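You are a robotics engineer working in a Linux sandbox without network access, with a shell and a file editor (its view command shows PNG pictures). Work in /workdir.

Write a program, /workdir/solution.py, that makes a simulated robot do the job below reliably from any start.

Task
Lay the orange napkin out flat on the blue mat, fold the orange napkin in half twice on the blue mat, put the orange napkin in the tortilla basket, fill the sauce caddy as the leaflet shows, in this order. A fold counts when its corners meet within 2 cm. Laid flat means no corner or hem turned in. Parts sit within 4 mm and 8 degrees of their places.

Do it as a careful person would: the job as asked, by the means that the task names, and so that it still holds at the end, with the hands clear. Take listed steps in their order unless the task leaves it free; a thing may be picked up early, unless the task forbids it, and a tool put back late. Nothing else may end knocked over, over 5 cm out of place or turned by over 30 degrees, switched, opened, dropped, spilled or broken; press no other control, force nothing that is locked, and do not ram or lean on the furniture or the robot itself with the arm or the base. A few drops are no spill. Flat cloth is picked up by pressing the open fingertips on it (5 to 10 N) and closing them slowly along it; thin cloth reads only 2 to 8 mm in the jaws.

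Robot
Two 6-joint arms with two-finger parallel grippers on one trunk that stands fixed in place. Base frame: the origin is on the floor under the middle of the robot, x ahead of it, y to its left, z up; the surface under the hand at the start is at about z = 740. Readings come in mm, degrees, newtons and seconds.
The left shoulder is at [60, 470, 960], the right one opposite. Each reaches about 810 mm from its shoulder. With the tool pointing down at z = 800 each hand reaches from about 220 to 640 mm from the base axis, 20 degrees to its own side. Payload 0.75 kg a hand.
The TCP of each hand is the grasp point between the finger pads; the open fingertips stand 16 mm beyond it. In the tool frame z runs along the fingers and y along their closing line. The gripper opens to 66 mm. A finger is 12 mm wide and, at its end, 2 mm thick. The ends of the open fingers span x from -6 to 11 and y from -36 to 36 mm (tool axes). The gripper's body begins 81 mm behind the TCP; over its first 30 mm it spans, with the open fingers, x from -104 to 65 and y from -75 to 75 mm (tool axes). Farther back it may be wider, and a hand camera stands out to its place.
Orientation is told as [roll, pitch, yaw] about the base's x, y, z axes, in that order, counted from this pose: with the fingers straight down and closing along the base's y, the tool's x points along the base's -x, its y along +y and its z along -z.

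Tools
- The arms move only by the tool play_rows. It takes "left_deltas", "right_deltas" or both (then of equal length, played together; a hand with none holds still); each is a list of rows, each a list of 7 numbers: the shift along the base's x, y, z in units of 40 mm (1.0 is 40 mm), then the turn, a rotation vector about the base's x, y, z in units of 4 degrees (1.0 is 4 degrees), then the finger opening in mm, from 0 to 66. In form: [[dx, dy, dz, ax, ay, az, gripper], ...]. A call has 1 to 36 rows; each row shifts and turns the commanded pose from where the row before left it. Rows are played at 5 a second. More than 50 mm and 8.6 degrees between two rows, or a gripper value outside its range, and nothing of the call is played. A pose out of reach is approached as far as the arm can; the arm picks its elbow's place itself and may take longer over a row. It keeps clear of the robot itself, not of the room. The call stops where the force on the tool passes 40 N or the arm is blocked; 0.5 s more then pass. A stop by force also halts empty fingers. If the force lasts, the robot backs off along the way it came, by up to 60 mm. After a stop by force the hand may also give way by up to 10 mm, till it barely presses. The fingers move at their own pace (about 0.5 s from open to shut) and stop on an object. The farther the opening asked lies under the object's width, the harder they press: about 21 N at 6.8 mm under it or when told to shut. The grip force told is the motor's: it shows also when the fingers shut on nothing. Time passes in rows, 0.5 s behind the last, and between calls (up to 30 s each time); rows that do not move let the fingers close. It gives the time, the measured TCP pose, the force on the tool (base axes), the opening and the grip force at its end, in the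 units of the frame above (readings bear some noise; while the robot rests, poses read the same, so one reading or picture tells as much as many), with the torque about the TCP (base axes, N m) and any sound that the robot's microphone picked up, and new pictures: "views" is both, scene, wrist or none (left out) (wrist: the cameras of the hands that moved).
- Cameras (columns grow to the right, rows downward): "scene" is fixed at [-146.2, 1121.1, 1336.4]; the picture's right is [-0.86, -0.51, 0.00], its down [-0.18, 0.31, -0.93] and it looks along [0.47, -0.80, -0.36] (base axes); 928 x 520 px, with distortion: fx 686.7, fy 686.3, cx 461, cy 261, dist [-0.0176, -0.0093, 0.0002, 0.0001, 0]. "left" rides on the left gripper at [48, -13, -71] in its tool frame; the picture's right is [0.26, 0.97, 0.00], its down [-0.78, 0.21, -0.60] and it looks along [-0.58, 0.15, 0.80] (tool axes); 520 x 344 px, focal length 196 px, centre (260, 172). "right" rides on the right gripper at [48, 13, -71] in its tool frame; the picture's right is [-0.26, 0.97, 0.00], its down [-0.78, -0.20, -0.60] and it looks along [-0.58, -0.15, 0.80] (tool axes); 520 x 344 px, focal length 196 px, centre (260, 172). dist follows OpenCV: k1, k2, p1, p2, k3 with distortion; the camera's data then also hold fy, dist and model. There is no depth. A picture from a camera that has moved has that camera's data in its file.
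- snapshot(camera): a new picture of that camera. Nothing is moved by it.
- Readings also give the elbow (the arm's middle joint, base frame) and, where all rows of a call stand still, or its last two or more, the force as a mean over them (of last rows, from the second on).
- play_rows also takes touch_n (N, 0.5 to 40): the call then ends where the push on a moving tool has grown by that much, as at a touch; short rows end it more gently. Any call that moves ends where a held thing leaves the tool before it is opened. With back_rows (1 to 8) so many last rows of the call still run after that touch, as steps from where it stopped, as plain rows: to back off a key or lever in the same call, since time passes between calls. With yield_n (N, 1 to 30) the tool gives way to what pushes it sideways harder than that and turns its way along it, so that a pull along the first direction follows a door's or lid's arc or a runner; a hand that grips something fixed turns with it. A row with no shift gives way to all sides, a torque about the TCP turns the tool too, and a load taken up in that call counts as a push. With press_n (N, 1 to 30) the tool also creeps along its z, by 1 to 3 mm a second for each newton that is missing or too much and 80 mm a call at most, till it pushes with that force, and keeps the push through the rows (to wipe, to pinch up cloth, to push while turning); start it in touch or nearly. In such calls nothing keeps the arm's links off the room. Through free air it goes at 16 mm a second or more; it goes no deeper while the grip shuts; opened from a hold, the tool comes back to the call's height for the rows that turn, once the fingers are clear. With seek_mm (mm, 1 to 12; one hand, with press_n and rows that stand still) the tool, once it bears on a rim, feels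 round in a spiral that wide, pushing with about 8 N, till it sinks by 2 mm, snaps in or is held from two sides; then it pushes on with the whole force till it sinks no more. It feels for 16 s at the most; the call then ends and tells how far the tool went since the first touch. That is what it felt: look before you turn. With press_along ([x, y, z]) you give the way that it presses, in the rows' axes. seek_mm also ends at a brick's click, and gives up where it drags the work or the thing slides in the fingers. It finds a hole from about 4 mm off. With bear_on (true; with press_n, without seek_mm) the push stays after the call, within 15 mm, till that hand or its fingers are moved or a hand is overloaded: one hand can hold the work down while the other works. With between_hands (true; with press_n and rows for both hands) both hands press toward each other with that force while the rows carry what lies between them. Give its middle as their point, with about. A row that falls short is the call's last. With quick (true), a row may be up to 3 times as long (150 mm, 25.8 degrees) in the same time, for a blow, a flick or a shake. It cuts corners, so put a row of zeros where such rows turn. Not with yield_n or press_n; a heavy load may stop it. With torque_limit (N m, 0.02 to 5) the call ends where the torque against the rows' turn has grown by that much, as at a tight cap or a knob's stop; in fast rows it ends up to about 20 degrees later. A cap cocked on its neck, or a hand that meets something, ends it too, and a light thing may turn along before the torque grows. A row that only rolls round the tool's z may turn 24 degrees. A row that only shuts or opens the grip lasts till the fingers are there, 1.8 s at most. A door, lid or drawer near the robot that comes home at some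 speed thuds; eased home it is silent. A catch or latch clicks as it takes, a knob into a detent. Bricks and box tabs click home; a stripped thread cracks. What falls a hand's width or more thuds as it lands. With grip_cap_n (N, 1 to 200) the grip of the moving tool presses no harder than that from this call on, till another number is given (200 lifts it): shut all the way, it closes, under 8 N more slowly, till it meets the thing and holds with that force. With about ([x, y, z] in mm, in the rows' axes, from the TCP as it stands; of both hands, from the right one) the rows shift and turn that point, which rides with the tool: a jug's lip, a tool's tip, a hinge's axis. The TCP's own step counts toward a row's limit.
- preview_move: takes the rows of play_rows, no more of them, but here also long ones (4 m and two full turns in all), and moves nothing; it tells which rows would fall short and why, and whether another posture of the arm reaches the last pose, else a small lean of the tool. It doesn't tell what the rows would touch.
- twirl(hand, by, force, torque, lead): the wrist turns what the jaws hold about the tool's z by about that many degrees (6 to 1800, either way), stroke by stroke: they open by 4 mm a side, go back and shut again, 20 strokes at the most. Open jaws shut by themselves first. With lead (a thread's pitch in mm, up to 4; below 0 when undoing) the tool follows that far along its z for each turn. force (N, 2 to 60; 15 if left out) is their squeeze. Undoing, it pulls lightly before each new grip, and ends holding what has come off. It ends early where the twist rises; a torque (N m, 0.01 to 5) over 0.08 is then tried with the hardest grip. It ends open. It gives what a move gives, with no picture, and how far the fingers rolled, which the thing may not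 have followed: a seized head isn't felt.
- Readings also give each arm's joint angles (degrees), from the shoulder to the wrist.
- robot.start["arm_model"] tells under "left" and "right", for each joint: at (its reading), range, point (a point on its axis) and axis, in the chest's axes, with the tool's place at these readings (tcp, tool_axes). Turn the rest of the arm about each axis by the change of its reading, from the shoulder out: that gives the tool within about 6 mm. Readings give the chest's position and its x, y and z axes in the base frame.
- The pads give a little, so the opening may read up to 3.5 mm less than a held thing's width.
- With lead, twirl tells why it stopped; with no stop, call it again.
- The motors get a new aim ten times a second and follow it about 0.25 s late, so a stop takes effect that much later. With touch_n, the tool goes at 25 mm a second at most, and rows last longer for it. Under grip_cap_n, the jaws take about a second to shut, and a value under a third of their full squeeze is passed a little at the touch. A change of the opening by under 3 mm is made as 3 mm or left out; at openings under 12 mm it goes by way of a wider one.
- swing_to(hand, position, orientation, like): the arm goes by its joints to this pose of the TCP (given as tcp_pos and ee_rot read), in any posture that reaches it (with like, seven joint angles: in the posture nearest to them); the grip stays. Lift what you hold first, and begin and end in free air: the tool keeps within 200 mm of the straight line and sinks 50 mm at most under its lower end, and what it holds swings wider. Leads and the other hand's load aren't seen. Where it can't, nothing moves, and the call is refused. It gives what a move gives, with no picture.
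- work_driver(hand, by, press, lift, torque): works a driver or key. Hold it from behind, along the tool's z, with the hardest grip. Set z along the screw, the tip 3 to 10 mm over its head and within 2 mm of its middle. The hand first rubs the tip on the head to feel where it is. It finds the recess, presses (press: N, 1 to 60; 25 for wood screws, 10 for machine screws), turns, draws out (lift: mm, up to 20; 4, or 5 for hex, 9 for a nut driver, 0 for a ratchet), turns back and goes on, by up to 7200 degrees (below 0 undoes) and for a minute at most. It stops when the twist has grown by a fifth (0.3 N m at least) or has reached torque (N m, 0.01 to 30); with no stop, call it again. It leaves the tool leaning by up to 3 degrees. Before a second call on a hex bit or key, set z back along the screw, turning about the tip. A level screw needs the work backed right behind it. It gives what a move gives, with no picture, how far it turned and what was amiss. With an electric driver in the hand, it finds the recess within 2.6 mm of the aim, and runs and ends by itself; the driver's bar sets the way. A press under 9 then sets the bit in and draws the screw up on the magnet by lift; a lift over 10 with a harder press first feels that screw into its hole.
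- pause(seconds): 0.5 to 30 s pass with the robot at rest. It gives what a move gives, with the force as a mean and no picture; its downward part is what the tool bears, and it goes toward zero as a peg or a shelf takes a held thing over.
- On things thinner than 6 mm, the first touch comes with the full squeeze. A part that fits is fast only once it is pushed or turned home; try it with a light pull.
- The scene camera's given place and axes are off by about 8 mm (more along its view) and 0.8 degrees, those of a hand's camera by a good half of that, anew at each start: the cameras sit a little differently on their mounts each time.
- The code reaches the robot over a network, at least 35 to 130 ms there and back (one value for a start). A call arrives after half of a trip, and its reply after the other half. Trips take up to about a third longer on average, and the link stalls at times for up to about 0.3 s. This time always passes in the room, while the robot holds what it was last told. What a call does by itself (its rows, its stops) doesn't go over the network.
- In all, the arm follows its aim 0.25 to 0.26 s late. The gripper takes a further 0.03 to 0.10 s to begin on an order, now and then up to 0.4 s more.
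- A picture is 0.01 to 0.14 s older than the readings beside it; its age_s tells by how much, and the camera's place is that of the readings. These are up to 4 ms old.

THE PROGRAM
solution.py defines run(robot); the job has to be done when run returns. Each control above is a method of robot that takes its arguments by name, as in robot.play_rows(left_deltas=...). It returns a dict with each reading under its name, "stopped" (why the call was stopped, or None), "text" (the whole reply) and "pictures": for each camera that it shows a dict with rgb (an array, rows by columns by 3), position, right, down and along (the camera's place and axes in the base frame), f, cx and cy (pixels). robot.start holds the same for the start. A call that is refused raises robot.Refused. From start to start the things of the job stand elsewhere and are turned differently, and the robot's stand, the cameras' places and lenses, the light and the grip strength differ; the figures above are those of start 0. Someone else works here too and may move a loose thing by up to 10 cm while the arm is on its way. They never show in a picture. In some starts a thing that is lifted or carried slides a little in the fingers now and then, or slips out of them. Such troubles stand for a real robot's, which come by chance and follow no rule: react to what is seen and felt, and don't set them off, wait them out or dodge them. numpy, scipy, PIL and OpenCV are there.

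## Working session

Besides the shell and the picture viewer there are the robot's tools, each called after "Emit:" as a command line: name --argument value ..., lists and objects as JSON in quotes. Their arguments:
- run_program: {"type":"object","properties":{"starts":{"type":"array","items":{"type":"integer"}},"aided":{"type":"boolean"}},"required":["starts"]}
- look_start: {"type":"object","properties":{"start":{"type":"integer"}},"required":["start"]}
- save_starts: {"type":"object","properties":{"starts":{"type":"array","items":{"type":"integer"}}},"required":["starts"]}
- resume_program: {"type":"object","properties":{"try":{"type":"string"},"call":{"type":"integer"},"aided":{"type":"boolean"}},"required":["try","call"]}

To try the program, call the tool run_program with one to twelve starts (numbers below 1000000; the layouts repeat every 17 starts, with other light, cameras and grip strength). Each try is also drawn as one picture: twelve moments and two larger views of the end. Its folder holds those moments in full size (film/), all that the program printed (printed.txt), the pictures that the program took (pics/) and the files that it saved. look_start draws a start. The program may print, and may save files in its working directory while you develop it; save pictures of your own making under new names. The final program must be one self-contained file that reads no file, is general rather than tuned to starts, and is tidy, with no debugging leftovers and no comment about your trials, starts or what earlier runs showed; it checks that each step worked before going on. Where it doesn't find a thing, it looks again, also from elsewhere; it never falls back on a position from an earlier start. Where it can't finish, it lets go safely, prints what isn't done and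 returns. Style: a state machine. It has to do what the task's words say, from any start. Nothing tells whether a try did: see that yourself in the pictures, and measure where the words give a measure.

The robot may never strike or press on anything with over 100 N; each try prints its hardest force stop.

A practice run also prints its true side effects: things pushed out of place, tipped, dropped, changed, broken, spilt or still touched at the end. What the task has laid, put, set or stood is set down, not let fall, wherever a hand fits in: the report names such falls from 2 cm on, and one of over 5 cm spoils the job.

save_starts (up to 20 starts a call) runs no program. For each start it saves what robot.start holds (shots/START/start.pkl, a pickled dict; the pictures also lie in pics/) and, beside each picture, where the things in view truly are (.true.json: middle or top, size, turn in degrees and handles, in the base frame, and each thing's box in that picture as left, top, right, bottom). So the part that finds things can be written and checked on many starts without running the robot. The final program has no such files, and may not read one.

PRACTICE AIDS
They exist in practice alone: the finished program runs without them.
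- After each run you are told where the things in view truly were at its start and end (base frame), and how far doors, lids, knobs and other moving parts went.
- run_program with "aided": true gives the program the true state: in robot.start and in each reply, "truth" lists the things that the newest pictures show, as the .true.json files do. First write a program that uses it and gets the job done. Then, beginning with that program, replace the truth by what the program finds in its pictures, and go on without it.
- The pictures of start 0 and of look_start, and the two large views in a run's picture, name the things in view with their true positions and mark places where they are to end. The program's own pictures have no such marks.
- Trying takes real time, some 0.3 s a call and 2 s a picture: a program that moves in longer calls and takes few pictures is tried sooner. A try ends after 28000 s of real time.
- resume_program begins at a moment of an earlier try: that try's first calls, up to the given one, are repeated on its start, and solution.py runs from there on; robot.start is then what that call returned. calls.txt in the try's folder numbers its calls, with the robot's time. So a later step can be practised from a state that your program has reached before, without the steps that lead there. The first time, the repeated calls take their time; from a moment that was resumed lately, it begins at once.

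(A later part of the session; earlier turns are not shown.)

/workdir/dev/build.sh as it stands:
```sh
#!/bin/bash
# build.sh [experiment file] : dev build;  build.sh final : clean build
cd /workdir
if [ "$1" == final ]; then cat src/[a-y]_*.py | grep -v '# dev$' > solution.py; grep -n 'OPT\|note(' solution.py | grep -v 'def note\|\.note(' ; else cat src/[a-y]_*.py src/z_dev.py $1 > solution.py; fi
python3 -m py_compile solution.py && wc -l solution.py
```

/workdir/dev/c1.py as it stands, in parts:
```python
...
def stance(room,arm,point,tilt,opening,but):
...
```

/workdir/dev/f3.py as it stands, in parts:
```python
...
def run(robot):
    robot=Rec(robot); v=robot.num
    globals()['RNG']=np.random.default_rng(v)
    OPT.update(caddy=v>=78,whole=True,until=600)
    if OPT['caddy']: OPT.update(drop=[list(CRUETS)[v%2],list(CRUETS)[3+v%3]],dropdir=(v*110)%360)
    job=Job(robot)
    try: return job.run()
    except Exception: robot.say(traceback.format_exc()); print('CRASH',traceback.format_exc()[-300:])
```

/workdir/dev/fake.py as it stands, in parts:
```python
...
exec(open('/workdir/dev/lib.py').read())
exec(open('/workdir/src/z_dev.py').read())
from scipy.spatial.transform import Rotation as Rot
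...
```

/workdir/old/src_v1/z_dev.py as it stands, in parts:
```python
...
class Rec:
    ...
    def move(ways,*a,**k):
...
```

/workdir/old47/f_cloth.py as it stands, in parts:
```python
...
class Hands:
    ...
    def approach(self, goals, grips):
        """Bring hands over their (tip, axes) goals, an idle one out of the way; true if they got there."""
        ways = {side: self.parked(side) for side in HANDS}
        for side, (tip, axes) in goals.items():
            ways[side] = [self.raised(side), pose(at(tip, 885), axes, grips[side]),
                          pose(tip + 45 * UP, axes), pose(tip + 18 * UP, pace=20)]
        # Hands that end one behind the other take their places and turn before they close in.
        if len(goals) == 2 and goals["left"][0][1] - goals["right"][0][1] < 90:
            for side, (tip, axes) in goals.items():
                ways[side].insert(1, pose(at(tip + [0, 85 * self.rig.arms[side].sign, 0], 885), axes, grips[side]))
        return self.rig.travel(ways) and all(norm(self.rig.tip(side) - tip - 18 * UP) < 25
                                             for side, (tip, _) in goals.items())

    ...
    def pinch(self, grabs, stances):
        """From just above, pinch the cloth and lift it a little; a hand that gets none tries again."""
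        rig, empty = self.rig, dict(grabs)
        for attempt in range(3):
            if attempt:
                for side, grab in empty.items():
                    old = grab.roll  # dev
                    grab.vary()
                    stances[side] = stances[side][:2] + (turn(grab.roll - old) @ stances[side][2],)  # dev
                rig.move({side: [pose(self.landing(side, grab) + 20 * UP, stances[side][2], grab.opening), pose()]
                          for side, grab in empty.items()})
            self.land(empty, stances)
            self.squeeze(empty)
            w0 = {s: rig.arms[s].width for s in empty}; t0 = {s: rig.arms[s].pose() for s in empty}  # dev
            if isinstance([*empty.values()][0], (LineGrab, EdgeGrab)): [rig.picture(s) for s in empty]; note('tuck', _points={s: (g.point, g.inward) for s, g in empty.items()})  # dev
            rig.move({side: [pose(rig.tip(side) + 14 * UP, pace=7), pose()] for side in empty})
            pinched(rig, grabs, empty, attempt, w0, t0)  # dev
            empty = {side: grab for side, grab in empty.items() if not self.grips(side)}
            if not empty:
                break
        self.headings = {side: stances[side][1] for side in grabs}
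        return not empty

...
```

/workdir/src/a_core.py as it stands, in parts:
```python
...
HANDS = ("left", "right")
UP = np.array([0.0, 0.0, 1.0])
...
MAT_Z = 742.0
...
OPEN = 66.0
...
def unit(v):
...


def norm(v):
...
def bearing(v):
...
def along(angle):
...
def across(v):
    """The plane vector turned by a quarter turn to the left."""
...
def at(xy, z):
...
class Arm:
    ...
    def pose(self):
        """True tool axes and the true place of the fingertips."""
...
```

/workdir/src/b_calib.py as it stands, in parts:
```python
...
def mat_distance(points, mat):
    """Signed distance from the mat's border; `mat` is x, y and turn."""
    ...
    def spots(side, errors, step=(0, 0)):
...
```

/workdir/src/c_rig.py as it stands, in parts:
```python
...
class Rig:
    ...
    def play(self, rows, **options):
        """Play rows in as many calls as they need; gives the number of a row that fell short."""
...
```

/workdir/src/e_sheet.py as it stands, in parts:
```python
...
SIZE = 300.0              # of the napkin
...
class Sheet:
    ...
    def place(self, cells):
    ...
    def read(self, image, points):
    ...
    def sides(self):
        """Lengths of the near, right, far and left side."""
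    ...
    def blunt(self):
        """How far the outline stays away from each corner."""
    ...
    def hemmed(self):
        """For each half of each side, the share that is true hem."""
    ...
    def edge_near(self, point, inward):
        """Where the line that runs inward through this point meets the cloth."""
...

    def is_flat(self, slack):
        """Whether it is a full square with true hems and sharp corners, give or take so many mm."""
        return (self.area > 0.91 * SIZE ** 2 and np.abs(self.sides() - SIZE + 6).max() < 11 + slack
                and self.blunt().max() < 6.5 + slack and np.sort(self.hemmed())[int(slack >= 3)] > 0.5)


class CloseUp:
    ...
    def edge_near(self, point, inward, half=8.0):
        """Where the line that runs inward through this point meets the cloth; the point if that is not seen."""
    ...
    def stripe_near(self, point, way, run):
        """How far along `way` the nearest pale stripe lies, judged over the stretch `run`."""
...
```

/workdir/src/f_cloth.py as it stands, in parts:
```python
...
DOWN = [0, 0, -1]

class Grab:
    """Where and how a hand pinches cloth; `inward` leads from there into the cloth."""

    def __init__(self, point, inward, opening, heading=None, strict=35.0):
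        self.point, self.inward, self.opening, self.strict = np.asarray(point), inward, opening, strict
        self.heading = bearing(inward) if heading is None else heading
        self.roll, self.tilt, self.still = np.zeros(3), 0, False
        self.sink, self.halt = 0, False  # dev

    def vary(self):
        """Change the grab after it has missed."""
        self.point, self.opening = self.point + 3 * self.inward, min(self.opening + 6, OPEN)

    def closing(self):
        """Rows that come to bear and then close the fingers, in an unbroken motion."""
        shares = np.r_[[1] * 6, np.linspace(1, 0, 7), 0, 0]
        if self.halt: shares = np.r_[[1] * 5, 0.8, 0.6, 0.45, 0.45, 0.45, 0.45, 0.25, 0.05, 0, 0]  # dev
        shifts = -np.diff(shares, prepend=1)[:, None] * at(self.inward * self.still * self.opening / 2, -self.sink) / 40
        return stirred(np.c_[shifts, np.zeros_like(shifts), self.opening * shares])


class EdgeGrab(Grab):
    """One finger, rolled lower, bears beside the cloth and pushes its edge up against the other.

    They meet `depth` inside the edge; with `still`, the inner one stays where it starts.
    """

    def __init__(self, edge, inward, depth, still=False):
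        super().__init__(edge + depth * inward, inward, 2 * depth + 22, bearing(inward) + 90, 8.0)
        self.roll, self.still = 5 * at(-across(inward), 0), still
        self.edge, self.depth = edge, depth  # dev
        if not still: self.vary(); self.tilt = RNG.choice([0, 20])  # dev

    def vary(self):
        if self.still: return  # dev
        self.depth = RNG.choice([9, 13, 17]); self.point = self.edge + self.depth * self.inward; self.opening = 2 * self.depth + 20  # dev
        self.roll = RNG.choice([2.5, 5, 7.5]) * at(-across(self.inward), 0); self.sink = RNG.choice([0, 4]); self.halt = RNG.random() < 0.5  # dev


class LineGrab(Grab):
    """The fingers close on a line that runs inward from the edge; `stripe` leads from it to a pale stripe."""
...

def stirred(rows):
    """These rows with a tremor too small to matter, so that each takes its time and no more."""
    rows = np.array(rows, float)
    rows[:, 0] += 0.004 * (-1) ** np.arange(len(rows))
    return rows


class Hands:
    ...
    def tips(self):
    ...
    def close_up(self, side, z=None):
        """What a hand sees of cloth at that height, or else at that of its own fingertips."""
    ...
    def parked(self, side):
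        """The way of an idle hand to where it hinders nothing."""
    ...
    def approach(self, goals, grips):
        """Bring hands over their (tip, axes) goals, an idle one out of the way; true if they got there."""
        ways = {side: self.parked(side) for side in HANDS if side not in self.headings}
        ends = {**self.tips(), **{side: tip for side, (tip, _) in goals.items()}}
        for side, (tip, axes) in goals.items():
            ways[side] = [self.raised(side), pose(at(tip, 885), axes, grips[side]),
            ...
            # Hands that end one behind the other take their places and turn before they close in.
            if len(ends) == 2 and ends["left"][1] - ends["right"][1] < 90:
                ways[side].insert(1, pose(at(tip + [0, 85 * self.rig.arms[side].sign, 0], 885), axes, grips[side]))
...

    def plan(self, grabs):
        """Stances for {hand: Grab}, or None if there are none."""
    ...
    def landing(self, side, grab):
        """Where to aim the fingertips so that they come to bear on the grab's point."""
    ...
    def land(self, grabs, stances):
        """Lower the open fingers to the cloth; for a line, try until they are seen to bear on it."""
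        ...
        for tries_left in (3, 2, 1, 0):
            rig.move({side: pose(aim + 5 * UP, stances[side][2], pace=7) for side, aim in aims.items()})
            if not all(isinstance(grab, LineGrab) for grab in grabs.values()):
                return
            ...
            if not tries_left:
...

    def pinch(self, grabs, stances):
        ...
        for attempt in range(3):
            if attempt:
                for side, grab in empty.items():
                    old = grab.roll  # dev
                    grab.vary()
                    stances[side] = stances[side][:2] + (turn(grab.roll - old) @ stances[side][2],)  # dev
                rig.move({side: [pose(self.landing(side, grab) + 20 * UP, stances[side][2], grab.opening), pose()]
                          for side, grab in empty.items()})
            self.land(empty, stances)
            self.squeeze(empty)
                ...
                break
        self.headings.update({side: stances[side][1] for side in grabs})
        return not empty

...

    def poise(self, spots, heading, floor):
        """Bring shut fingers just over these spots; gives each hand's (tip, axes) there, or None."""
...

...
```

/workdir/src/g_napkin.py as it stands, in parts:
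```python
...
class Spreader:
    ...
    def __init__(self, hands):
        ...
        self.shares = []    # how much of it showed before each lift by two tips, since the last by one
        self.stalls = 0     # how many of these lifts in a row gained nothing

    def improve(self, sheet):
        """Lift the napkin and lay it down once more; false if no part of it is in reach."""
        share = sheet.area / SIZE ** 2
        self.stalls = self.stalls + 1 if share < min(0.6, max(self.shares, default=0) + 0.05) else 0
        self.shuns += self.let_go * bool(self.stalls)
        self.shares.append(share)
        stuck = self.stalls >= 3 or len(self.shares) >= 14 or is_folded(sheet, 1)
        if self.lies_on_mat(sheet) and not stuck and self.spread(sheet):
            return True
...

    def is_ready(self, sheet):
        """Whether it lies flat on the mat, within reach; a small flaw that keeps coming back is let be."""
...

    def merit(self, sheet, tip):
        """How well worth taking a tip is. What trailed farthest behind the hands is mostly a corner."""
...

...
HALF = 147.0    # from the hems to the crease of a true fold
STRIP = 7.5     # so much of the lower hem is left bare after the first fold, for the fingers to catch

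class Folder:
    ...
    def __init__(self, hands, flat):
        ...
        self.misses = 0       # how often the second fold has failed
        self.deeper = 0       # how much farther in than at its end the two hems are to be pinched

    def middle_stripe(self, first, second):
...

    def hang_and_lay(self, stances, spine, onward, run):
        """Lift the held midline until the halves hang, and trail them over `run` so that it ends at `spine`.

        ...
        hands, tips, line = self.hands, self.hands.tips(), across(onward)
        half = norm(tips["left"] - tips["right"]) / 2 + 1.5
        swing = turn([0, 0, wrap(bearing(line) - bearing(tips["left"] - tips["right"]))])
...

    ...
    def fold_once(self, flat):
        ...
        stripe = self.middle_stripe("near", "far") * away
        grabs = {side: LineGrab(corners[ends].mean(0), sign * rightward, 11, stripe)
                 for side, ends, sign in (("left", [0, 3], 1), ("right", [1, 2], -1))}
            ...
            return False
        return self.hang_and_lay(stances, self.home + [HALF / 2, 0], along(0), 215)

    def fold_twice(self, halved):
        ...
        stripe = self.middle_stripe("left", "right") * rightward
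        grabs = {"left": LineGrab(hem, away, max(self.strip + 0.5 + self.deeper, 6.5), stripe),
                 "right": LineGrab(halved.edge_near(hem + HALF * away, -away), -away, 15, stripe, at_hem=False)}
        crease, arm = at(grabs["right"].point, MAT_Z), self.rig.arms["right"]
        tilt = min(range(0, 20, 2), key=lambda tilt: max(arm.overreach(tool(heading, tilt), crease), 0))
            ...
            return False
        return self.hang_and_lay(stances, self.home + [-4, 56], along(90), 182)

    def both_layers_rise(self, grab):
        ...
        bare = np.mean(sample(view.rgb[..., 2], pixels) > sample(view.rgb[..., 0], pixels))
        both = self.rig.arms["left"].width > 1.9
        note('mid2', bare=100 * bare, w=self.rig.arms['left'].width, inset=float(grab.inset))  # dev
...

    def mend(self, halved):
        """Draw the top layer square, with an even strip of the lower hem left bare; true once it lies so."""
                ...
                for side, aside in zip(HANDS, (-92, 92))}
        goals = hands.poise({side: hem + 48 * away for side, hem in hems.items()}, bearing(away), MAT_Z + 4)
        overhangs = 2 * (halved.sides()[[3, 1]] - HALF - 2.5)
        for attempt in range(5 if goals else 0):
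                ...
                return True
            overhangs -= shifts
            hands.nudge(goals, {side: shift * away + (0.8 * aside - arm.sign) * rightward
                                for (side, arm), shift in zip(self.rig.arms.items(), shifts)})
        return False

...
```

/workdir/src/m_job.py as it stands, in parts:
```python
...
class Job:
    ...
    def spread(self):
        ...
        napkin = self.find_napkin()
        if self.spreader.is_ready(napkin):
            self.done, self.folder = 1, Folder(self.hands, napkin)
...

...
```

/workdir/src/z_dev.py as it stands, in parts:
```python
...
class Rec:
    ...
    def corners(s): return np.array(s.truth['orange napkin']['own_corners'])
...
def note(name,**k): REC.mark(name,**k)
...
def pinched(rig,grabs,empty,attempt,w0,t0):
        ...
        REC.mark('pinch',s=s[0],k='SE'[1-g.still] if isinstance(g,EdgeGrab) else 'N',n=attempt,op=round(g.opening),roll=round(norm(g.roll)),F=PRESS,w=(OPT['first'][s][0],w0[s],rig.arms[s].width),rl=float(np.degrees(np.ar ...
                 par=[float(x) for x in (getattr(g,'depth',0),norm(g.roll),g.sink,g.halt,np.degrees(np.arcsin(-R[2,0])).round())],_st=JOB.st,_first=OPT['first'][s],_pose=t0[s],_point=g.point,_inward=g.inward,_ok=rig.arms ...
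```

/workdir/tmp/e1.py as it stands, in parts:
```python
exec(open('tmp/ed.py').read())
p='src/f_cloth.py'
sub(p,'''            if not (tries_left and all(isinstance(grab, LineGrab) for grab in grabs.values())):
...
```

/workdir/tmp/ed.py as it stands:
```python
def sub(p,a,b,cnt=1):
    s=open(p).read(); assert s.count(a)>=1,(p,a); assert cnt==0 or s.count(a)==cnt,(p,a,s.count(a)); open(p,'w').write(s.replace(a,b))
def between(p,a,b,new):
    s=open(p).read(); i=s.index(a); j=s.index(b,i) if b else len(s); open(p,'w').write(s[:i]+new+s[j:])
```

```bash
cd /workdir; mkdir -p old54; cp src/*.py old54/; cat > tmp/e54.py <<'EOF'
exec(open('tmp/ed.py').read())
F='src/f_cloth.py'; G='src/g_napkin.py'; E='src/e_sheet.py'
between(F,'class Grab:','def stirred(rows):','''class Grab:
    """Where and how a hand pinches cloth; `inward` leads from there into the cloth."""

    def __init__(self, point, inward, opening, heading=None, strict=35.0):
        self.point, self.inward, self.opening, self.strict = np.asarray(point), inward, opening, strict
        self.heading = bearing(inward) if heading is None else heading
        self.roll, self.tilt, self.still = np.zeros(3), 0, False

    def vary(self, cloth):
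        """Change the grab after it has missed; `cloth` is a close view of the place."""
        self.point, self.opening = self.point + 3 * self.inward, min(self.opening + 6, OPEN)

    def closing(self):
        """Rows that come to bear and then close the fingers, in an unbroken motion."""
        shares = np.r_[[1] * 6, np.linspace(1, 0, 7), 0, 0]
        shifts = -np.diff(shares, prepend=1)[:, None] * at(self.inward * self.still * self.opening / 2, 0) / 40
        return stirred(np.c_[shifts, np.zeros_like(shifts), self.opening * shares])


class EdgeGrab(Grab):
    """One finger, rolled lower, bears beside the cloth and pushes its edge up against the other.

    They meet `depth` inside the edge; with `still`, the inner one stays where it starts.
    """

    def __init__(self, edge, inward, depth, still=False):
        super().__init__(edge + depth * inward, inward, 2 * depth + 20 + 2 * still, bearing(inward) + 90, 8.0)
        self.depth, self.still = depth, still
        roll, self.tilt = (5, 0) if still else (2.5, 20)
        self.roll = roll * at(-across(inward), 0)

    def vary(self, cloth):
        p0 = self.point  # dev
        self.point = cloth.edge_near(self.point - self.depth * self.inward, self.inward, 5) + self.depth * self.inward
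        note('revary', deep=(self.point - p0) @ self.inward)  # dev


class LineGrab(Grab):
    """The fingers close on a line that runs inward from the edge; `stripe` leads from it to a pale stripe."""

    def __init__(self, edge, inward, inset, opening, stripe):
        super().__init__(edge + inset * inward, inward, opening, strict=6.0)
        self.inset, self.stripe = inset, stripe

    def aim(self, cloth):
        """Put the point right by a close view of the cloth."""
        inward, beside = self.inward, across(self.inward)
        p0 = self.point  # dev
        self.point = self.point + beside * cloth.stripe_near(self.point + self.stripe, beside, np.outer([4, 36], inward))
        self.point = cloth.edge_near(self.point - self.inset * inward, inward) + self.inset * inward
        note('aim', s='%.0f' % bearing(inward), off=(self.point - p0) @ beside, deep=(self.point - p0) @ inward, z=cloth.z, _p=self.point, _in=inward, _inset=self.inset, _stripe=self.stripe)  # dev

    def vary(self, cloth):
        self.inset += 2
        self.aim(cloth)


''')
sub(F,'''        ways = {side: self.parked(side) for side in HANDS if side not in self.headings}
        ends = {**self.tips(), **{side: tip for side, (tip, _) in goals.items()}}
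''','''        ways = {side: self.parked(side) for side in HANDS}
''')
sub(F,'''if len(ends) == 2 and ends["left"][1] - ends["right"][1] < 90:''','''if len(goals) == 2 and goals["left"][0][1] - goals["right"][0][1] < 90:''')
between(F,'            if attempt:\n','            self.land(empty, stances)','''            if attempt:
                rig.move({side: [pose(self.landing(side, grab) + 20 * UP, stances[side][2], grab.opening), pose()]
                          for side, grab in empty.items()})
                for side, grab in empty.items():
                    grab.vary(self.close_up(side, MAT_Z + 2))
''')
sub(F,'''            rig.move({side: pose(aim + 5 * UP, stances[side][2], pace=7) for side, aim in aims.items()})
''','''            rig.move({side: pose(aim + 5 * UP, stances[side][2], grabs[side].opening, 7) for side, aim in aims.items()})
''')
sub(F,'self.headings.update({side: stances[side][1] for side in grabs})','self.headings = {side: stances[side][1] for side in grabs}')
s=open(F).read(); i=s.index('    def poise(self')
open(F,'w').write(s[:i]+'''    def poise(self, grabs, stances):
        """Bring shut fingers just over these points; gives each hand's (tip, axes) there, or None."""
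        goals = {side: (at(grabs[side].point, MAT_Z + 4), stance[2]) for side, stance in (stances or {}).items()}
        if goals and self.approach(goals, dict.fromkeys(grabs, 0)):
            self.rig.move(dict.fromkeys(grabs, pose()))
            return goals
        return None

    def touch(self, spots):
        """From their poise, the fingers come to bear lightly on these spots."""
        self.rig.move({side: [pose(at(spot, MAT_Z + 22), pace=20), pose(at(spot, MAT_Z + 10), pace=7)]
                       for side, spot in spots.items()})
        self.rig.play(dict.fromkeys(spots, stirred(np.zeros((5, 7)))), press_n=2.5, press_along=DOWN)

    def nudge(self, goals, shifts):
        """The fingers that touch the top layer draw it along, and come back to their poise."""
        rig = self.rig
        ends = {side: rig.tip(side)[:2] + shift for side, shift in shifts.items()}
        for _ in range(4):
            rests = {side: end - rig.tip(side)[:2] for side, end in ends.items()}
            if max(map(norm, rests.values())) < 1.5:
                break
            rig.play({side: [[*rest / 160, 0, 0, 0, 0, 0]] * 4 for side, rest in rests.items()},
                     press_n=2.5, press_along=DOWN)
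        rig.move({side: [pose(rig.tip(side) + 22 * UP, pace=11), pose(tip + 20 * UP, axes, pace=16)]
                  for side, (tip, axes) in goals.items()}, rest=1)
        note('nudged', **{s[0]: np.round(shifts[s]).tolist() for s in shifts})  # dev

    def skim(self, ends):
        """The fingers that touch the cloth come just clear of it and sweep to these places."""
        rig = self.rig
        rises = dict.fromkeys(ends, 2.5)
        rises = {s: RNG.choice([1.5, 3.0]) for s in ends}; z0 = {s: rig.tip(s)[2] for s in ends}  # dev
        heights = {side: rig.tip(side)[2] + rises[side] for side in ends}
        rig.move({side: pose(at(rig.tip(side), heights[side]), pace=4) for side in ends})
        z1 = {s: rig.tip(s)[2] for s in ends}  # dev
        rig.move({side: pose(at(end, heights[side]), pace=8) for side, end in ends.items()})
        note('skim', **{s[0]: np.array([rises[s], z0[s] - MAT_Z, z1[s] - z0[s], rig.tip(s)[2] - z0[s]]) for s in ends})  # dev
''')
sub(E,'''    def is_flat(self, slack):
        """Whether it is a full square with true hems and sharp corners, give or take so many mm."""
        return (self.area > 0.91 * SIZE ** 2 and np.abs(self.sides() - SIZE + 6).max() < 11 + slack
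                and self.blunt().max() < 6.5 + slack and np.sort(self.hemmed())[int(slack >= 3)] > 0.5)
''','''    def is_square(self, slack):
        """Whether it is a full square with true hems, give or take so many mm."""
        return (self.area > 0.91 * SIZE ** 2 and np.abs(self.sides() - SIZE + 6).max() < 11 + slack
                and np.sort(self.hemmed())[int(slack >= 3)] > 0.5)
''')
sub(G,'''        self.stalls = 0     # how many of these lifts in a row gained nothing

    def improve(self, sheet):
        """Lift the napkin and lay it down once more; false if no part of it is in reach."""
        share = sheet.area / SIZE ** 2
''','''        self.stalls = 0     # how many of these lifts in a row gained nothing
        self.sweeps = 0     # how often the corners were swept since the last lift

    def improve(self, sheet):
        """Sweep out the corners, or lift the napkin and lay it down once more; false if it is out of reach."""
        if self.sweeps < 2 and self.lies_square(sheet) and self.sweep_corners(sheet):
            self.sweeps += 1
            return True
        self.sweeps, share = 0, sheet.area / SIZE ** 2
''')
between(G,'    def is_ready(self, sheet):','    def merit(self','''    def slack(self):
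        """A small flaw that keeps coming back is let be."""
        return min(sum(share > 0.9 for share in self.shares) / 2, 4)

    def lies_square(self, sheet):
        """Whether it lies spread on the mat, within reach of the hands."""
        return (sheet.is_square(self.slack()) and abs(bearing(sheet.axes[0])) < 18
                and np.abs(sheet.middle - self.home).max() < 45
                and mat_distance(sheet.corners, self.room.mat).max() < 5)

    def curled(self, sheet):
        """For each corner, whether it is curled up or turned in."""
        return sheet.blunt() > 6.5 + self.slack()

    def is_flat(self, sheet):
        return self.lies_square(sheet) and not self.curled(sheet).any()

    def sweep_corners(self, sheet):
        """Sweep outward over the far corners, which the fingers left curled; false if more is amiss."""
        curled = self.curled(sheet)
        if curled[:2].any() or sheet.blunt().max() > 24:
            return False
        grabs = {}
        for side, number in zip(HANDS, (3, 2)):
            if curled[number]:
                inward = unit(sheet.middle - sheet.corners[number])
                grabs[side] = Grab(sheet.corners[number] - 10 * inward, inward, 0, bearing(inward) + 90)
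        stances, ends = self.hands.plan(grabs), {side: grab.point for side, grab in grabs.items()}
        for grab in grabs.values():
            grab.point = grab.point + 58 * grab.inward
        if not self.hands.poise(grabs, stances):
            return False
        self.hands.touch({side: grab.point for side, grab in grabs.items()})
        self.hands.skim(ends)
        return True

''')
sub('src/m_job.py','self.spreader.is_ready(napkin)','self.spreader.is_flat(napkin)')
sub(G,'STRIP = 7.5 ','STRIP = 8.5 ')
sub(G,'''        self.deeper = 0       # how much farther in than at its end the two hems are to be pinched
''','''        self.short = 2.5      # how far short of the top hem the lower one is to be pinched
''')
sub(G,'def hang_and_lay(self, stances, spine, onward, run):','def hang_and_lay(self, stances, spine, onward, run, stretch):')
sub(G,'half = norm(tips["left"] - tips["right"]) / 2 + 1.5','half = (norm(tips["left"] - tips["right"]) + stretch) / 2')
sub(G,'sign * rightward, 11, stripe)','sign * rightward, 11, 43, stripe)')
sub(G,'along(0), 215)','along(0), 215, 3)')
sub(G,'along(90), 182)','along(90), 182, -3)')
between(G,'        grabs = {"left": LineGrab(hem, away, max(','        crease, arm =','''        grabs = {"left": LineGrab(hem, away, np.clip(self.strip - self.short, 4, 7.5), 38, stripe),
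                 "right": LineGrab(halved.edge_near(hem + HALF * away, -away), -away, 8, 38, stripe)}
''')
between(G,'''        both = self.rig.arms["left"].width > 1.9''','    def mend(self','''        note('mid2', bare=100 * bare, w=self.rig.arms['left'].width, inset=float(grab.inset), strip=self.strip)  # dev
        self.short += 1.5 * (bare < 0.5)
        return bare >= 0.5

''')
sub(G,'''        goals = hands.poise({side: hem + 48 * away for side, hem in hems.items()}, bearing(away), MAT_Z + 4)
''','''        grabs = {side: Grab(hem + 48 * away, away, 0, strict=20) for side, hem in hems.items()}
        goals = hands.poise(grabs, hands.plan(grabs))
''')
sub(G,'''            overhangs -= shifts
''','''            overhangs -= shifts
            # The top layer is pulled, never pushed, so that it does not ruffle.
            hands.touch({side: hems[side] + (96 if shift > 0 else 42) * away for side, shift in zip(HANDS, shifts)})
''')
sub('src/z_dev.py',"norm(g.roll),g.sink,g.halt,","norm(g.roll),0,0,")
EOF
python3 tmp/e54.py && grep -n "is_flat\|poise\|at_hem\|deeper" src/*.py dev/smoke*.py; cat dev/ev.py; cat dev/smoke.py | head -40
```

```text
src/f_cloth.py:267:    def poise(self, grabs, stances):
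src/f_cloth.py:276:        """From their poise, the fingers come to bear lightly on these spots."""
src/f_cloth.py:282:        """The fingers that touch the top layer draw it along, and come back to their poise."""
src/g_napkin.py:50:    def is_flat(self, sheet):
src/g_napkin.py:66:        if not self.hands.poise(grabs, stances):
src/g_napkin.py:316:        goals = hands.poise(grabs, hands.plan(grabs))
src/m_job.py:119:        if self.spreader.is_flat(napkin):
dev/smoke.py:14:g['Spreader'].is_ready=lambda s,sh:sh.is_flat(6)
"compact event list of runs: ev.py PREFIX starts [fold|spread]"
import sys,re
mode=[a for a in sys.argv[2:] if not a.isdigit()]
for s in filter(str.isdigit,sys.argv[2:]):
    out=[]
    for l in open(f'/workdir/runs/{sys.argv[1]}_start{s}/dev.txt'):
        if not l.startswith('=='): continue
        w=l.split(); k=dict(x.split('=',1) for x in w[2:] if '=' in x); n=w[1]
        if n=='state': st=k['to']; call=k['n']; t=k['t']
        if n=='state' and st in('fold_once','fold_twice','put_away'): out.append(f"\n  {st}#{call}" if mode!=['spread'] else st[-4:])
        if mode==['fold'] and st=='spread' or mode==['spread'] and st!='spread': continue
        P=re.search(r'P\[(.*?)\]',l); P=P.group(1).split(',') if P else ['?']*6
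        if n in('look','inbasket'):
            out.append(f"[{int(call)+3}:{float(k['area']):.0f}"+({'check_halved':f' h{P[0]},{P[1]}','check_folded':f' q{P[5]}','check_basket':f' b{P[5]}'}.get(st,''))+(' bl%.0f'%max(eval(k['blunt'])) if st=='spread' and float(k['area'])>88 else '')+']')
        if n=='pinch': out.append(k['s']+k['k']+('+' if eval(k['w'].replace('np.float64',''))[2]>0.4 else '-'))
        if n=='two': out.append('hem%.0f/%.0f'%(float(k['hem']),float(k['psi'])))
        if n=='taut': out.append('T%.0f'%float(k['span']))
        if n in('slip','lost','untaken','blocked','one'): out.append(n.upper())
        if n=='mid2': out.append('bare%s,w%s'%(k.get('bare'),k['w']))
        if n=='strips': out.append('strips'+str([round(x) for x in eval(k['mm'])]).replace(' ',''))
        if n=='quarter': out.append('Q'+k['strips']+k['miss'])
        if n=='landed': out.append('L'+k['s']+'%.0f,%.0f'%tuple(eval(k['miss'])))
        if n=='nudged': out.append('N'+''.join(k.values()).replace('.0',''))
    print('---',s,' '.join(out).replace('lE+ rE+','EE').replace('lN+ rN+','NN'))
"runs the built solution.py on a stand-in robot"
import runpy,os,sys
src=open('/workdir/dev/fake.py').read(); exec(src.replace("Arm.needed_lead=","_x="))
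r=Run('026_start22'); G=runpy.run_path('/workdir/solution.py'); g=G['run'].__globals__
os.makedirs('/workdir/tmp/x_start0',exist_ok=True); os.chdir('/workdir/tmp/x_start0')
REC=type('X',(),{'say':lambda *a:None})()
rob=Fake(start_of(5)); rob.least=1.5; g['survey']=lambda rig,lift=0:r.mat; g['Arm'].needed_lead=lambda s,j: np.zeros(6)
S=[sheet_at(r,n) for n in(r.at('look')[1],r.at('look')[3],118,148,163,220,231,241,241,241,241)]
def own(sh):
    o=g['Sheet'].__new__(g['Sheet']); o.__dict__.update(sh.__dict__); return o
om=g['Job'].on_mat; it=iter(S+[S[-1]]*999)
def on_mat(job): om(job); job.napkin=own(next(it)); return job.napkin
g['Job'].on_mat=on_mat; g['find_basket']=lambda v:np.array([370,330,5.]); g['Job'].LIMITS.update(spread=5,take_stock=2)
g['Spreader'].is_ready=lambda s,sh:sh.is_flat(6)
G['run'](rob); print('smoke ok',rob.t)
```

```bash
cd /workdir; sed -i "s/^g\['Spreader'\].is_ready=.*/g['Spreader'].slack=lambda s:SL.pop(0) if SL else 6\nSL=[int(x) for x in sys.argv[1:]]/" dev/smoke.py
sed -i "s/        if n=='quarter'.*/        if n=='skim': out.append('SK'+''.join(a+b for a,b in k.items()))\n        if n=='revary': out.append('rv'+k['deep'])/; s/' bl%.0f'%max(eval(k\['blunt'\]))/' bl'+','.join('%.0f'%x for x in eval(k['blunt']))/" dev/ev.py
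sed -i "s/caddy=v>=78,whole=True,until=600/caddy=False,whole=True,until=680/" dev/f3.py
dev/build.sh dev/f3.py && python3 dev/smoke.py 2>&1 | tail -5; cat > tmp/sm3.py <<'EOF'
s=open('/workdir/dev/smoke.py').read().replace("G['run'](rob)","g['Spreader'].lies_square=lambda s,sh:sh.area>80000; N=[0]\ndef cu(s,sh):\n    N[0]+=1; return np.array([0,0,N[0]<=4,N[0]<=2],bool)\ng['Spreader'].curled=cu\nG['run'](rob)")
exec(s)
EOF
python3 tmp/sm3.py 2>&1 | tail -4; grep -A3 -B6 "== skim" tmp/x_start0/dev.txt | cut -c1-200 | head -30
```

```text
2733 solution.py
fold_once 4 113.2 
Stopped: too many tries at 'spread'. Not done: lay the napkin out flat; fold the napkin in half twice; put the napkin in the basket; fill the sauce caddy.
smoke ok 169.40000000000003
Stopped: too many tries at 'spread'. Not done: lay the napkin out flat; fold the napkin in half twice; put the napkin in the basket; fill the sauce caddy.
smoke ok 154.40000000000006
60 play_ w0 t 117.2   l [516 114 780] [  0   0 -47] F[0 0 0] w1.5 r [ 511 -101  780] [ 0 -6 45] F[ 1  0 -1] w1.5  
61 play_ w0 t 118.3   l [516 114 768] [  0   0 -47] F[0 0 0] w1.5 r [ 511 -101  768] [ 0 -6 45] F[ 1  0 -1] w1.5  
62 play_ w0 t 119.8 {'press_n': 2.5, 'press_along': [0, 0, -1]}  l [516 114 768] [  0   0 -47] F[0 0 0] w1.5 r [ 511 -101  768] [ 0 -6 45] F[ 1  0 -1] w1.5  
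63 play_ w0 t 120.5   l [516 114 777] [  0   0 -47] F[0 0 0] w1.5 r [ 511 -101  777] [ 0 -6 45] F[ 1  0 -1] w1.5  
   miss {'l': [-0.0, 0.0, 6.0], 'r': [-0.0, -0.0, 6.1]}
64 play_ w0 t 122.6   l [558 154 771] [  0   0 -47] F[0 0 0] w1.5 r [ 552 -142  771] [ 0 -6 45] F[ 1  0 -1] w1.5  
== skim l=[3.0,10.0,9.0,3.0] r=[3.0,10.0,9.1,3.0] 
== state to=spread n=64 t=122.6 
65 play_ w0 t 125.9   l [ 351  153 1051] [   0   -5 -100] F[0 0 0] w66.0 r [ 351 -143 1051] [  0  -5 100] F[ 1  0 -1] w66.0  
66 snaps w0 t None {'camera': 'left'}   
```

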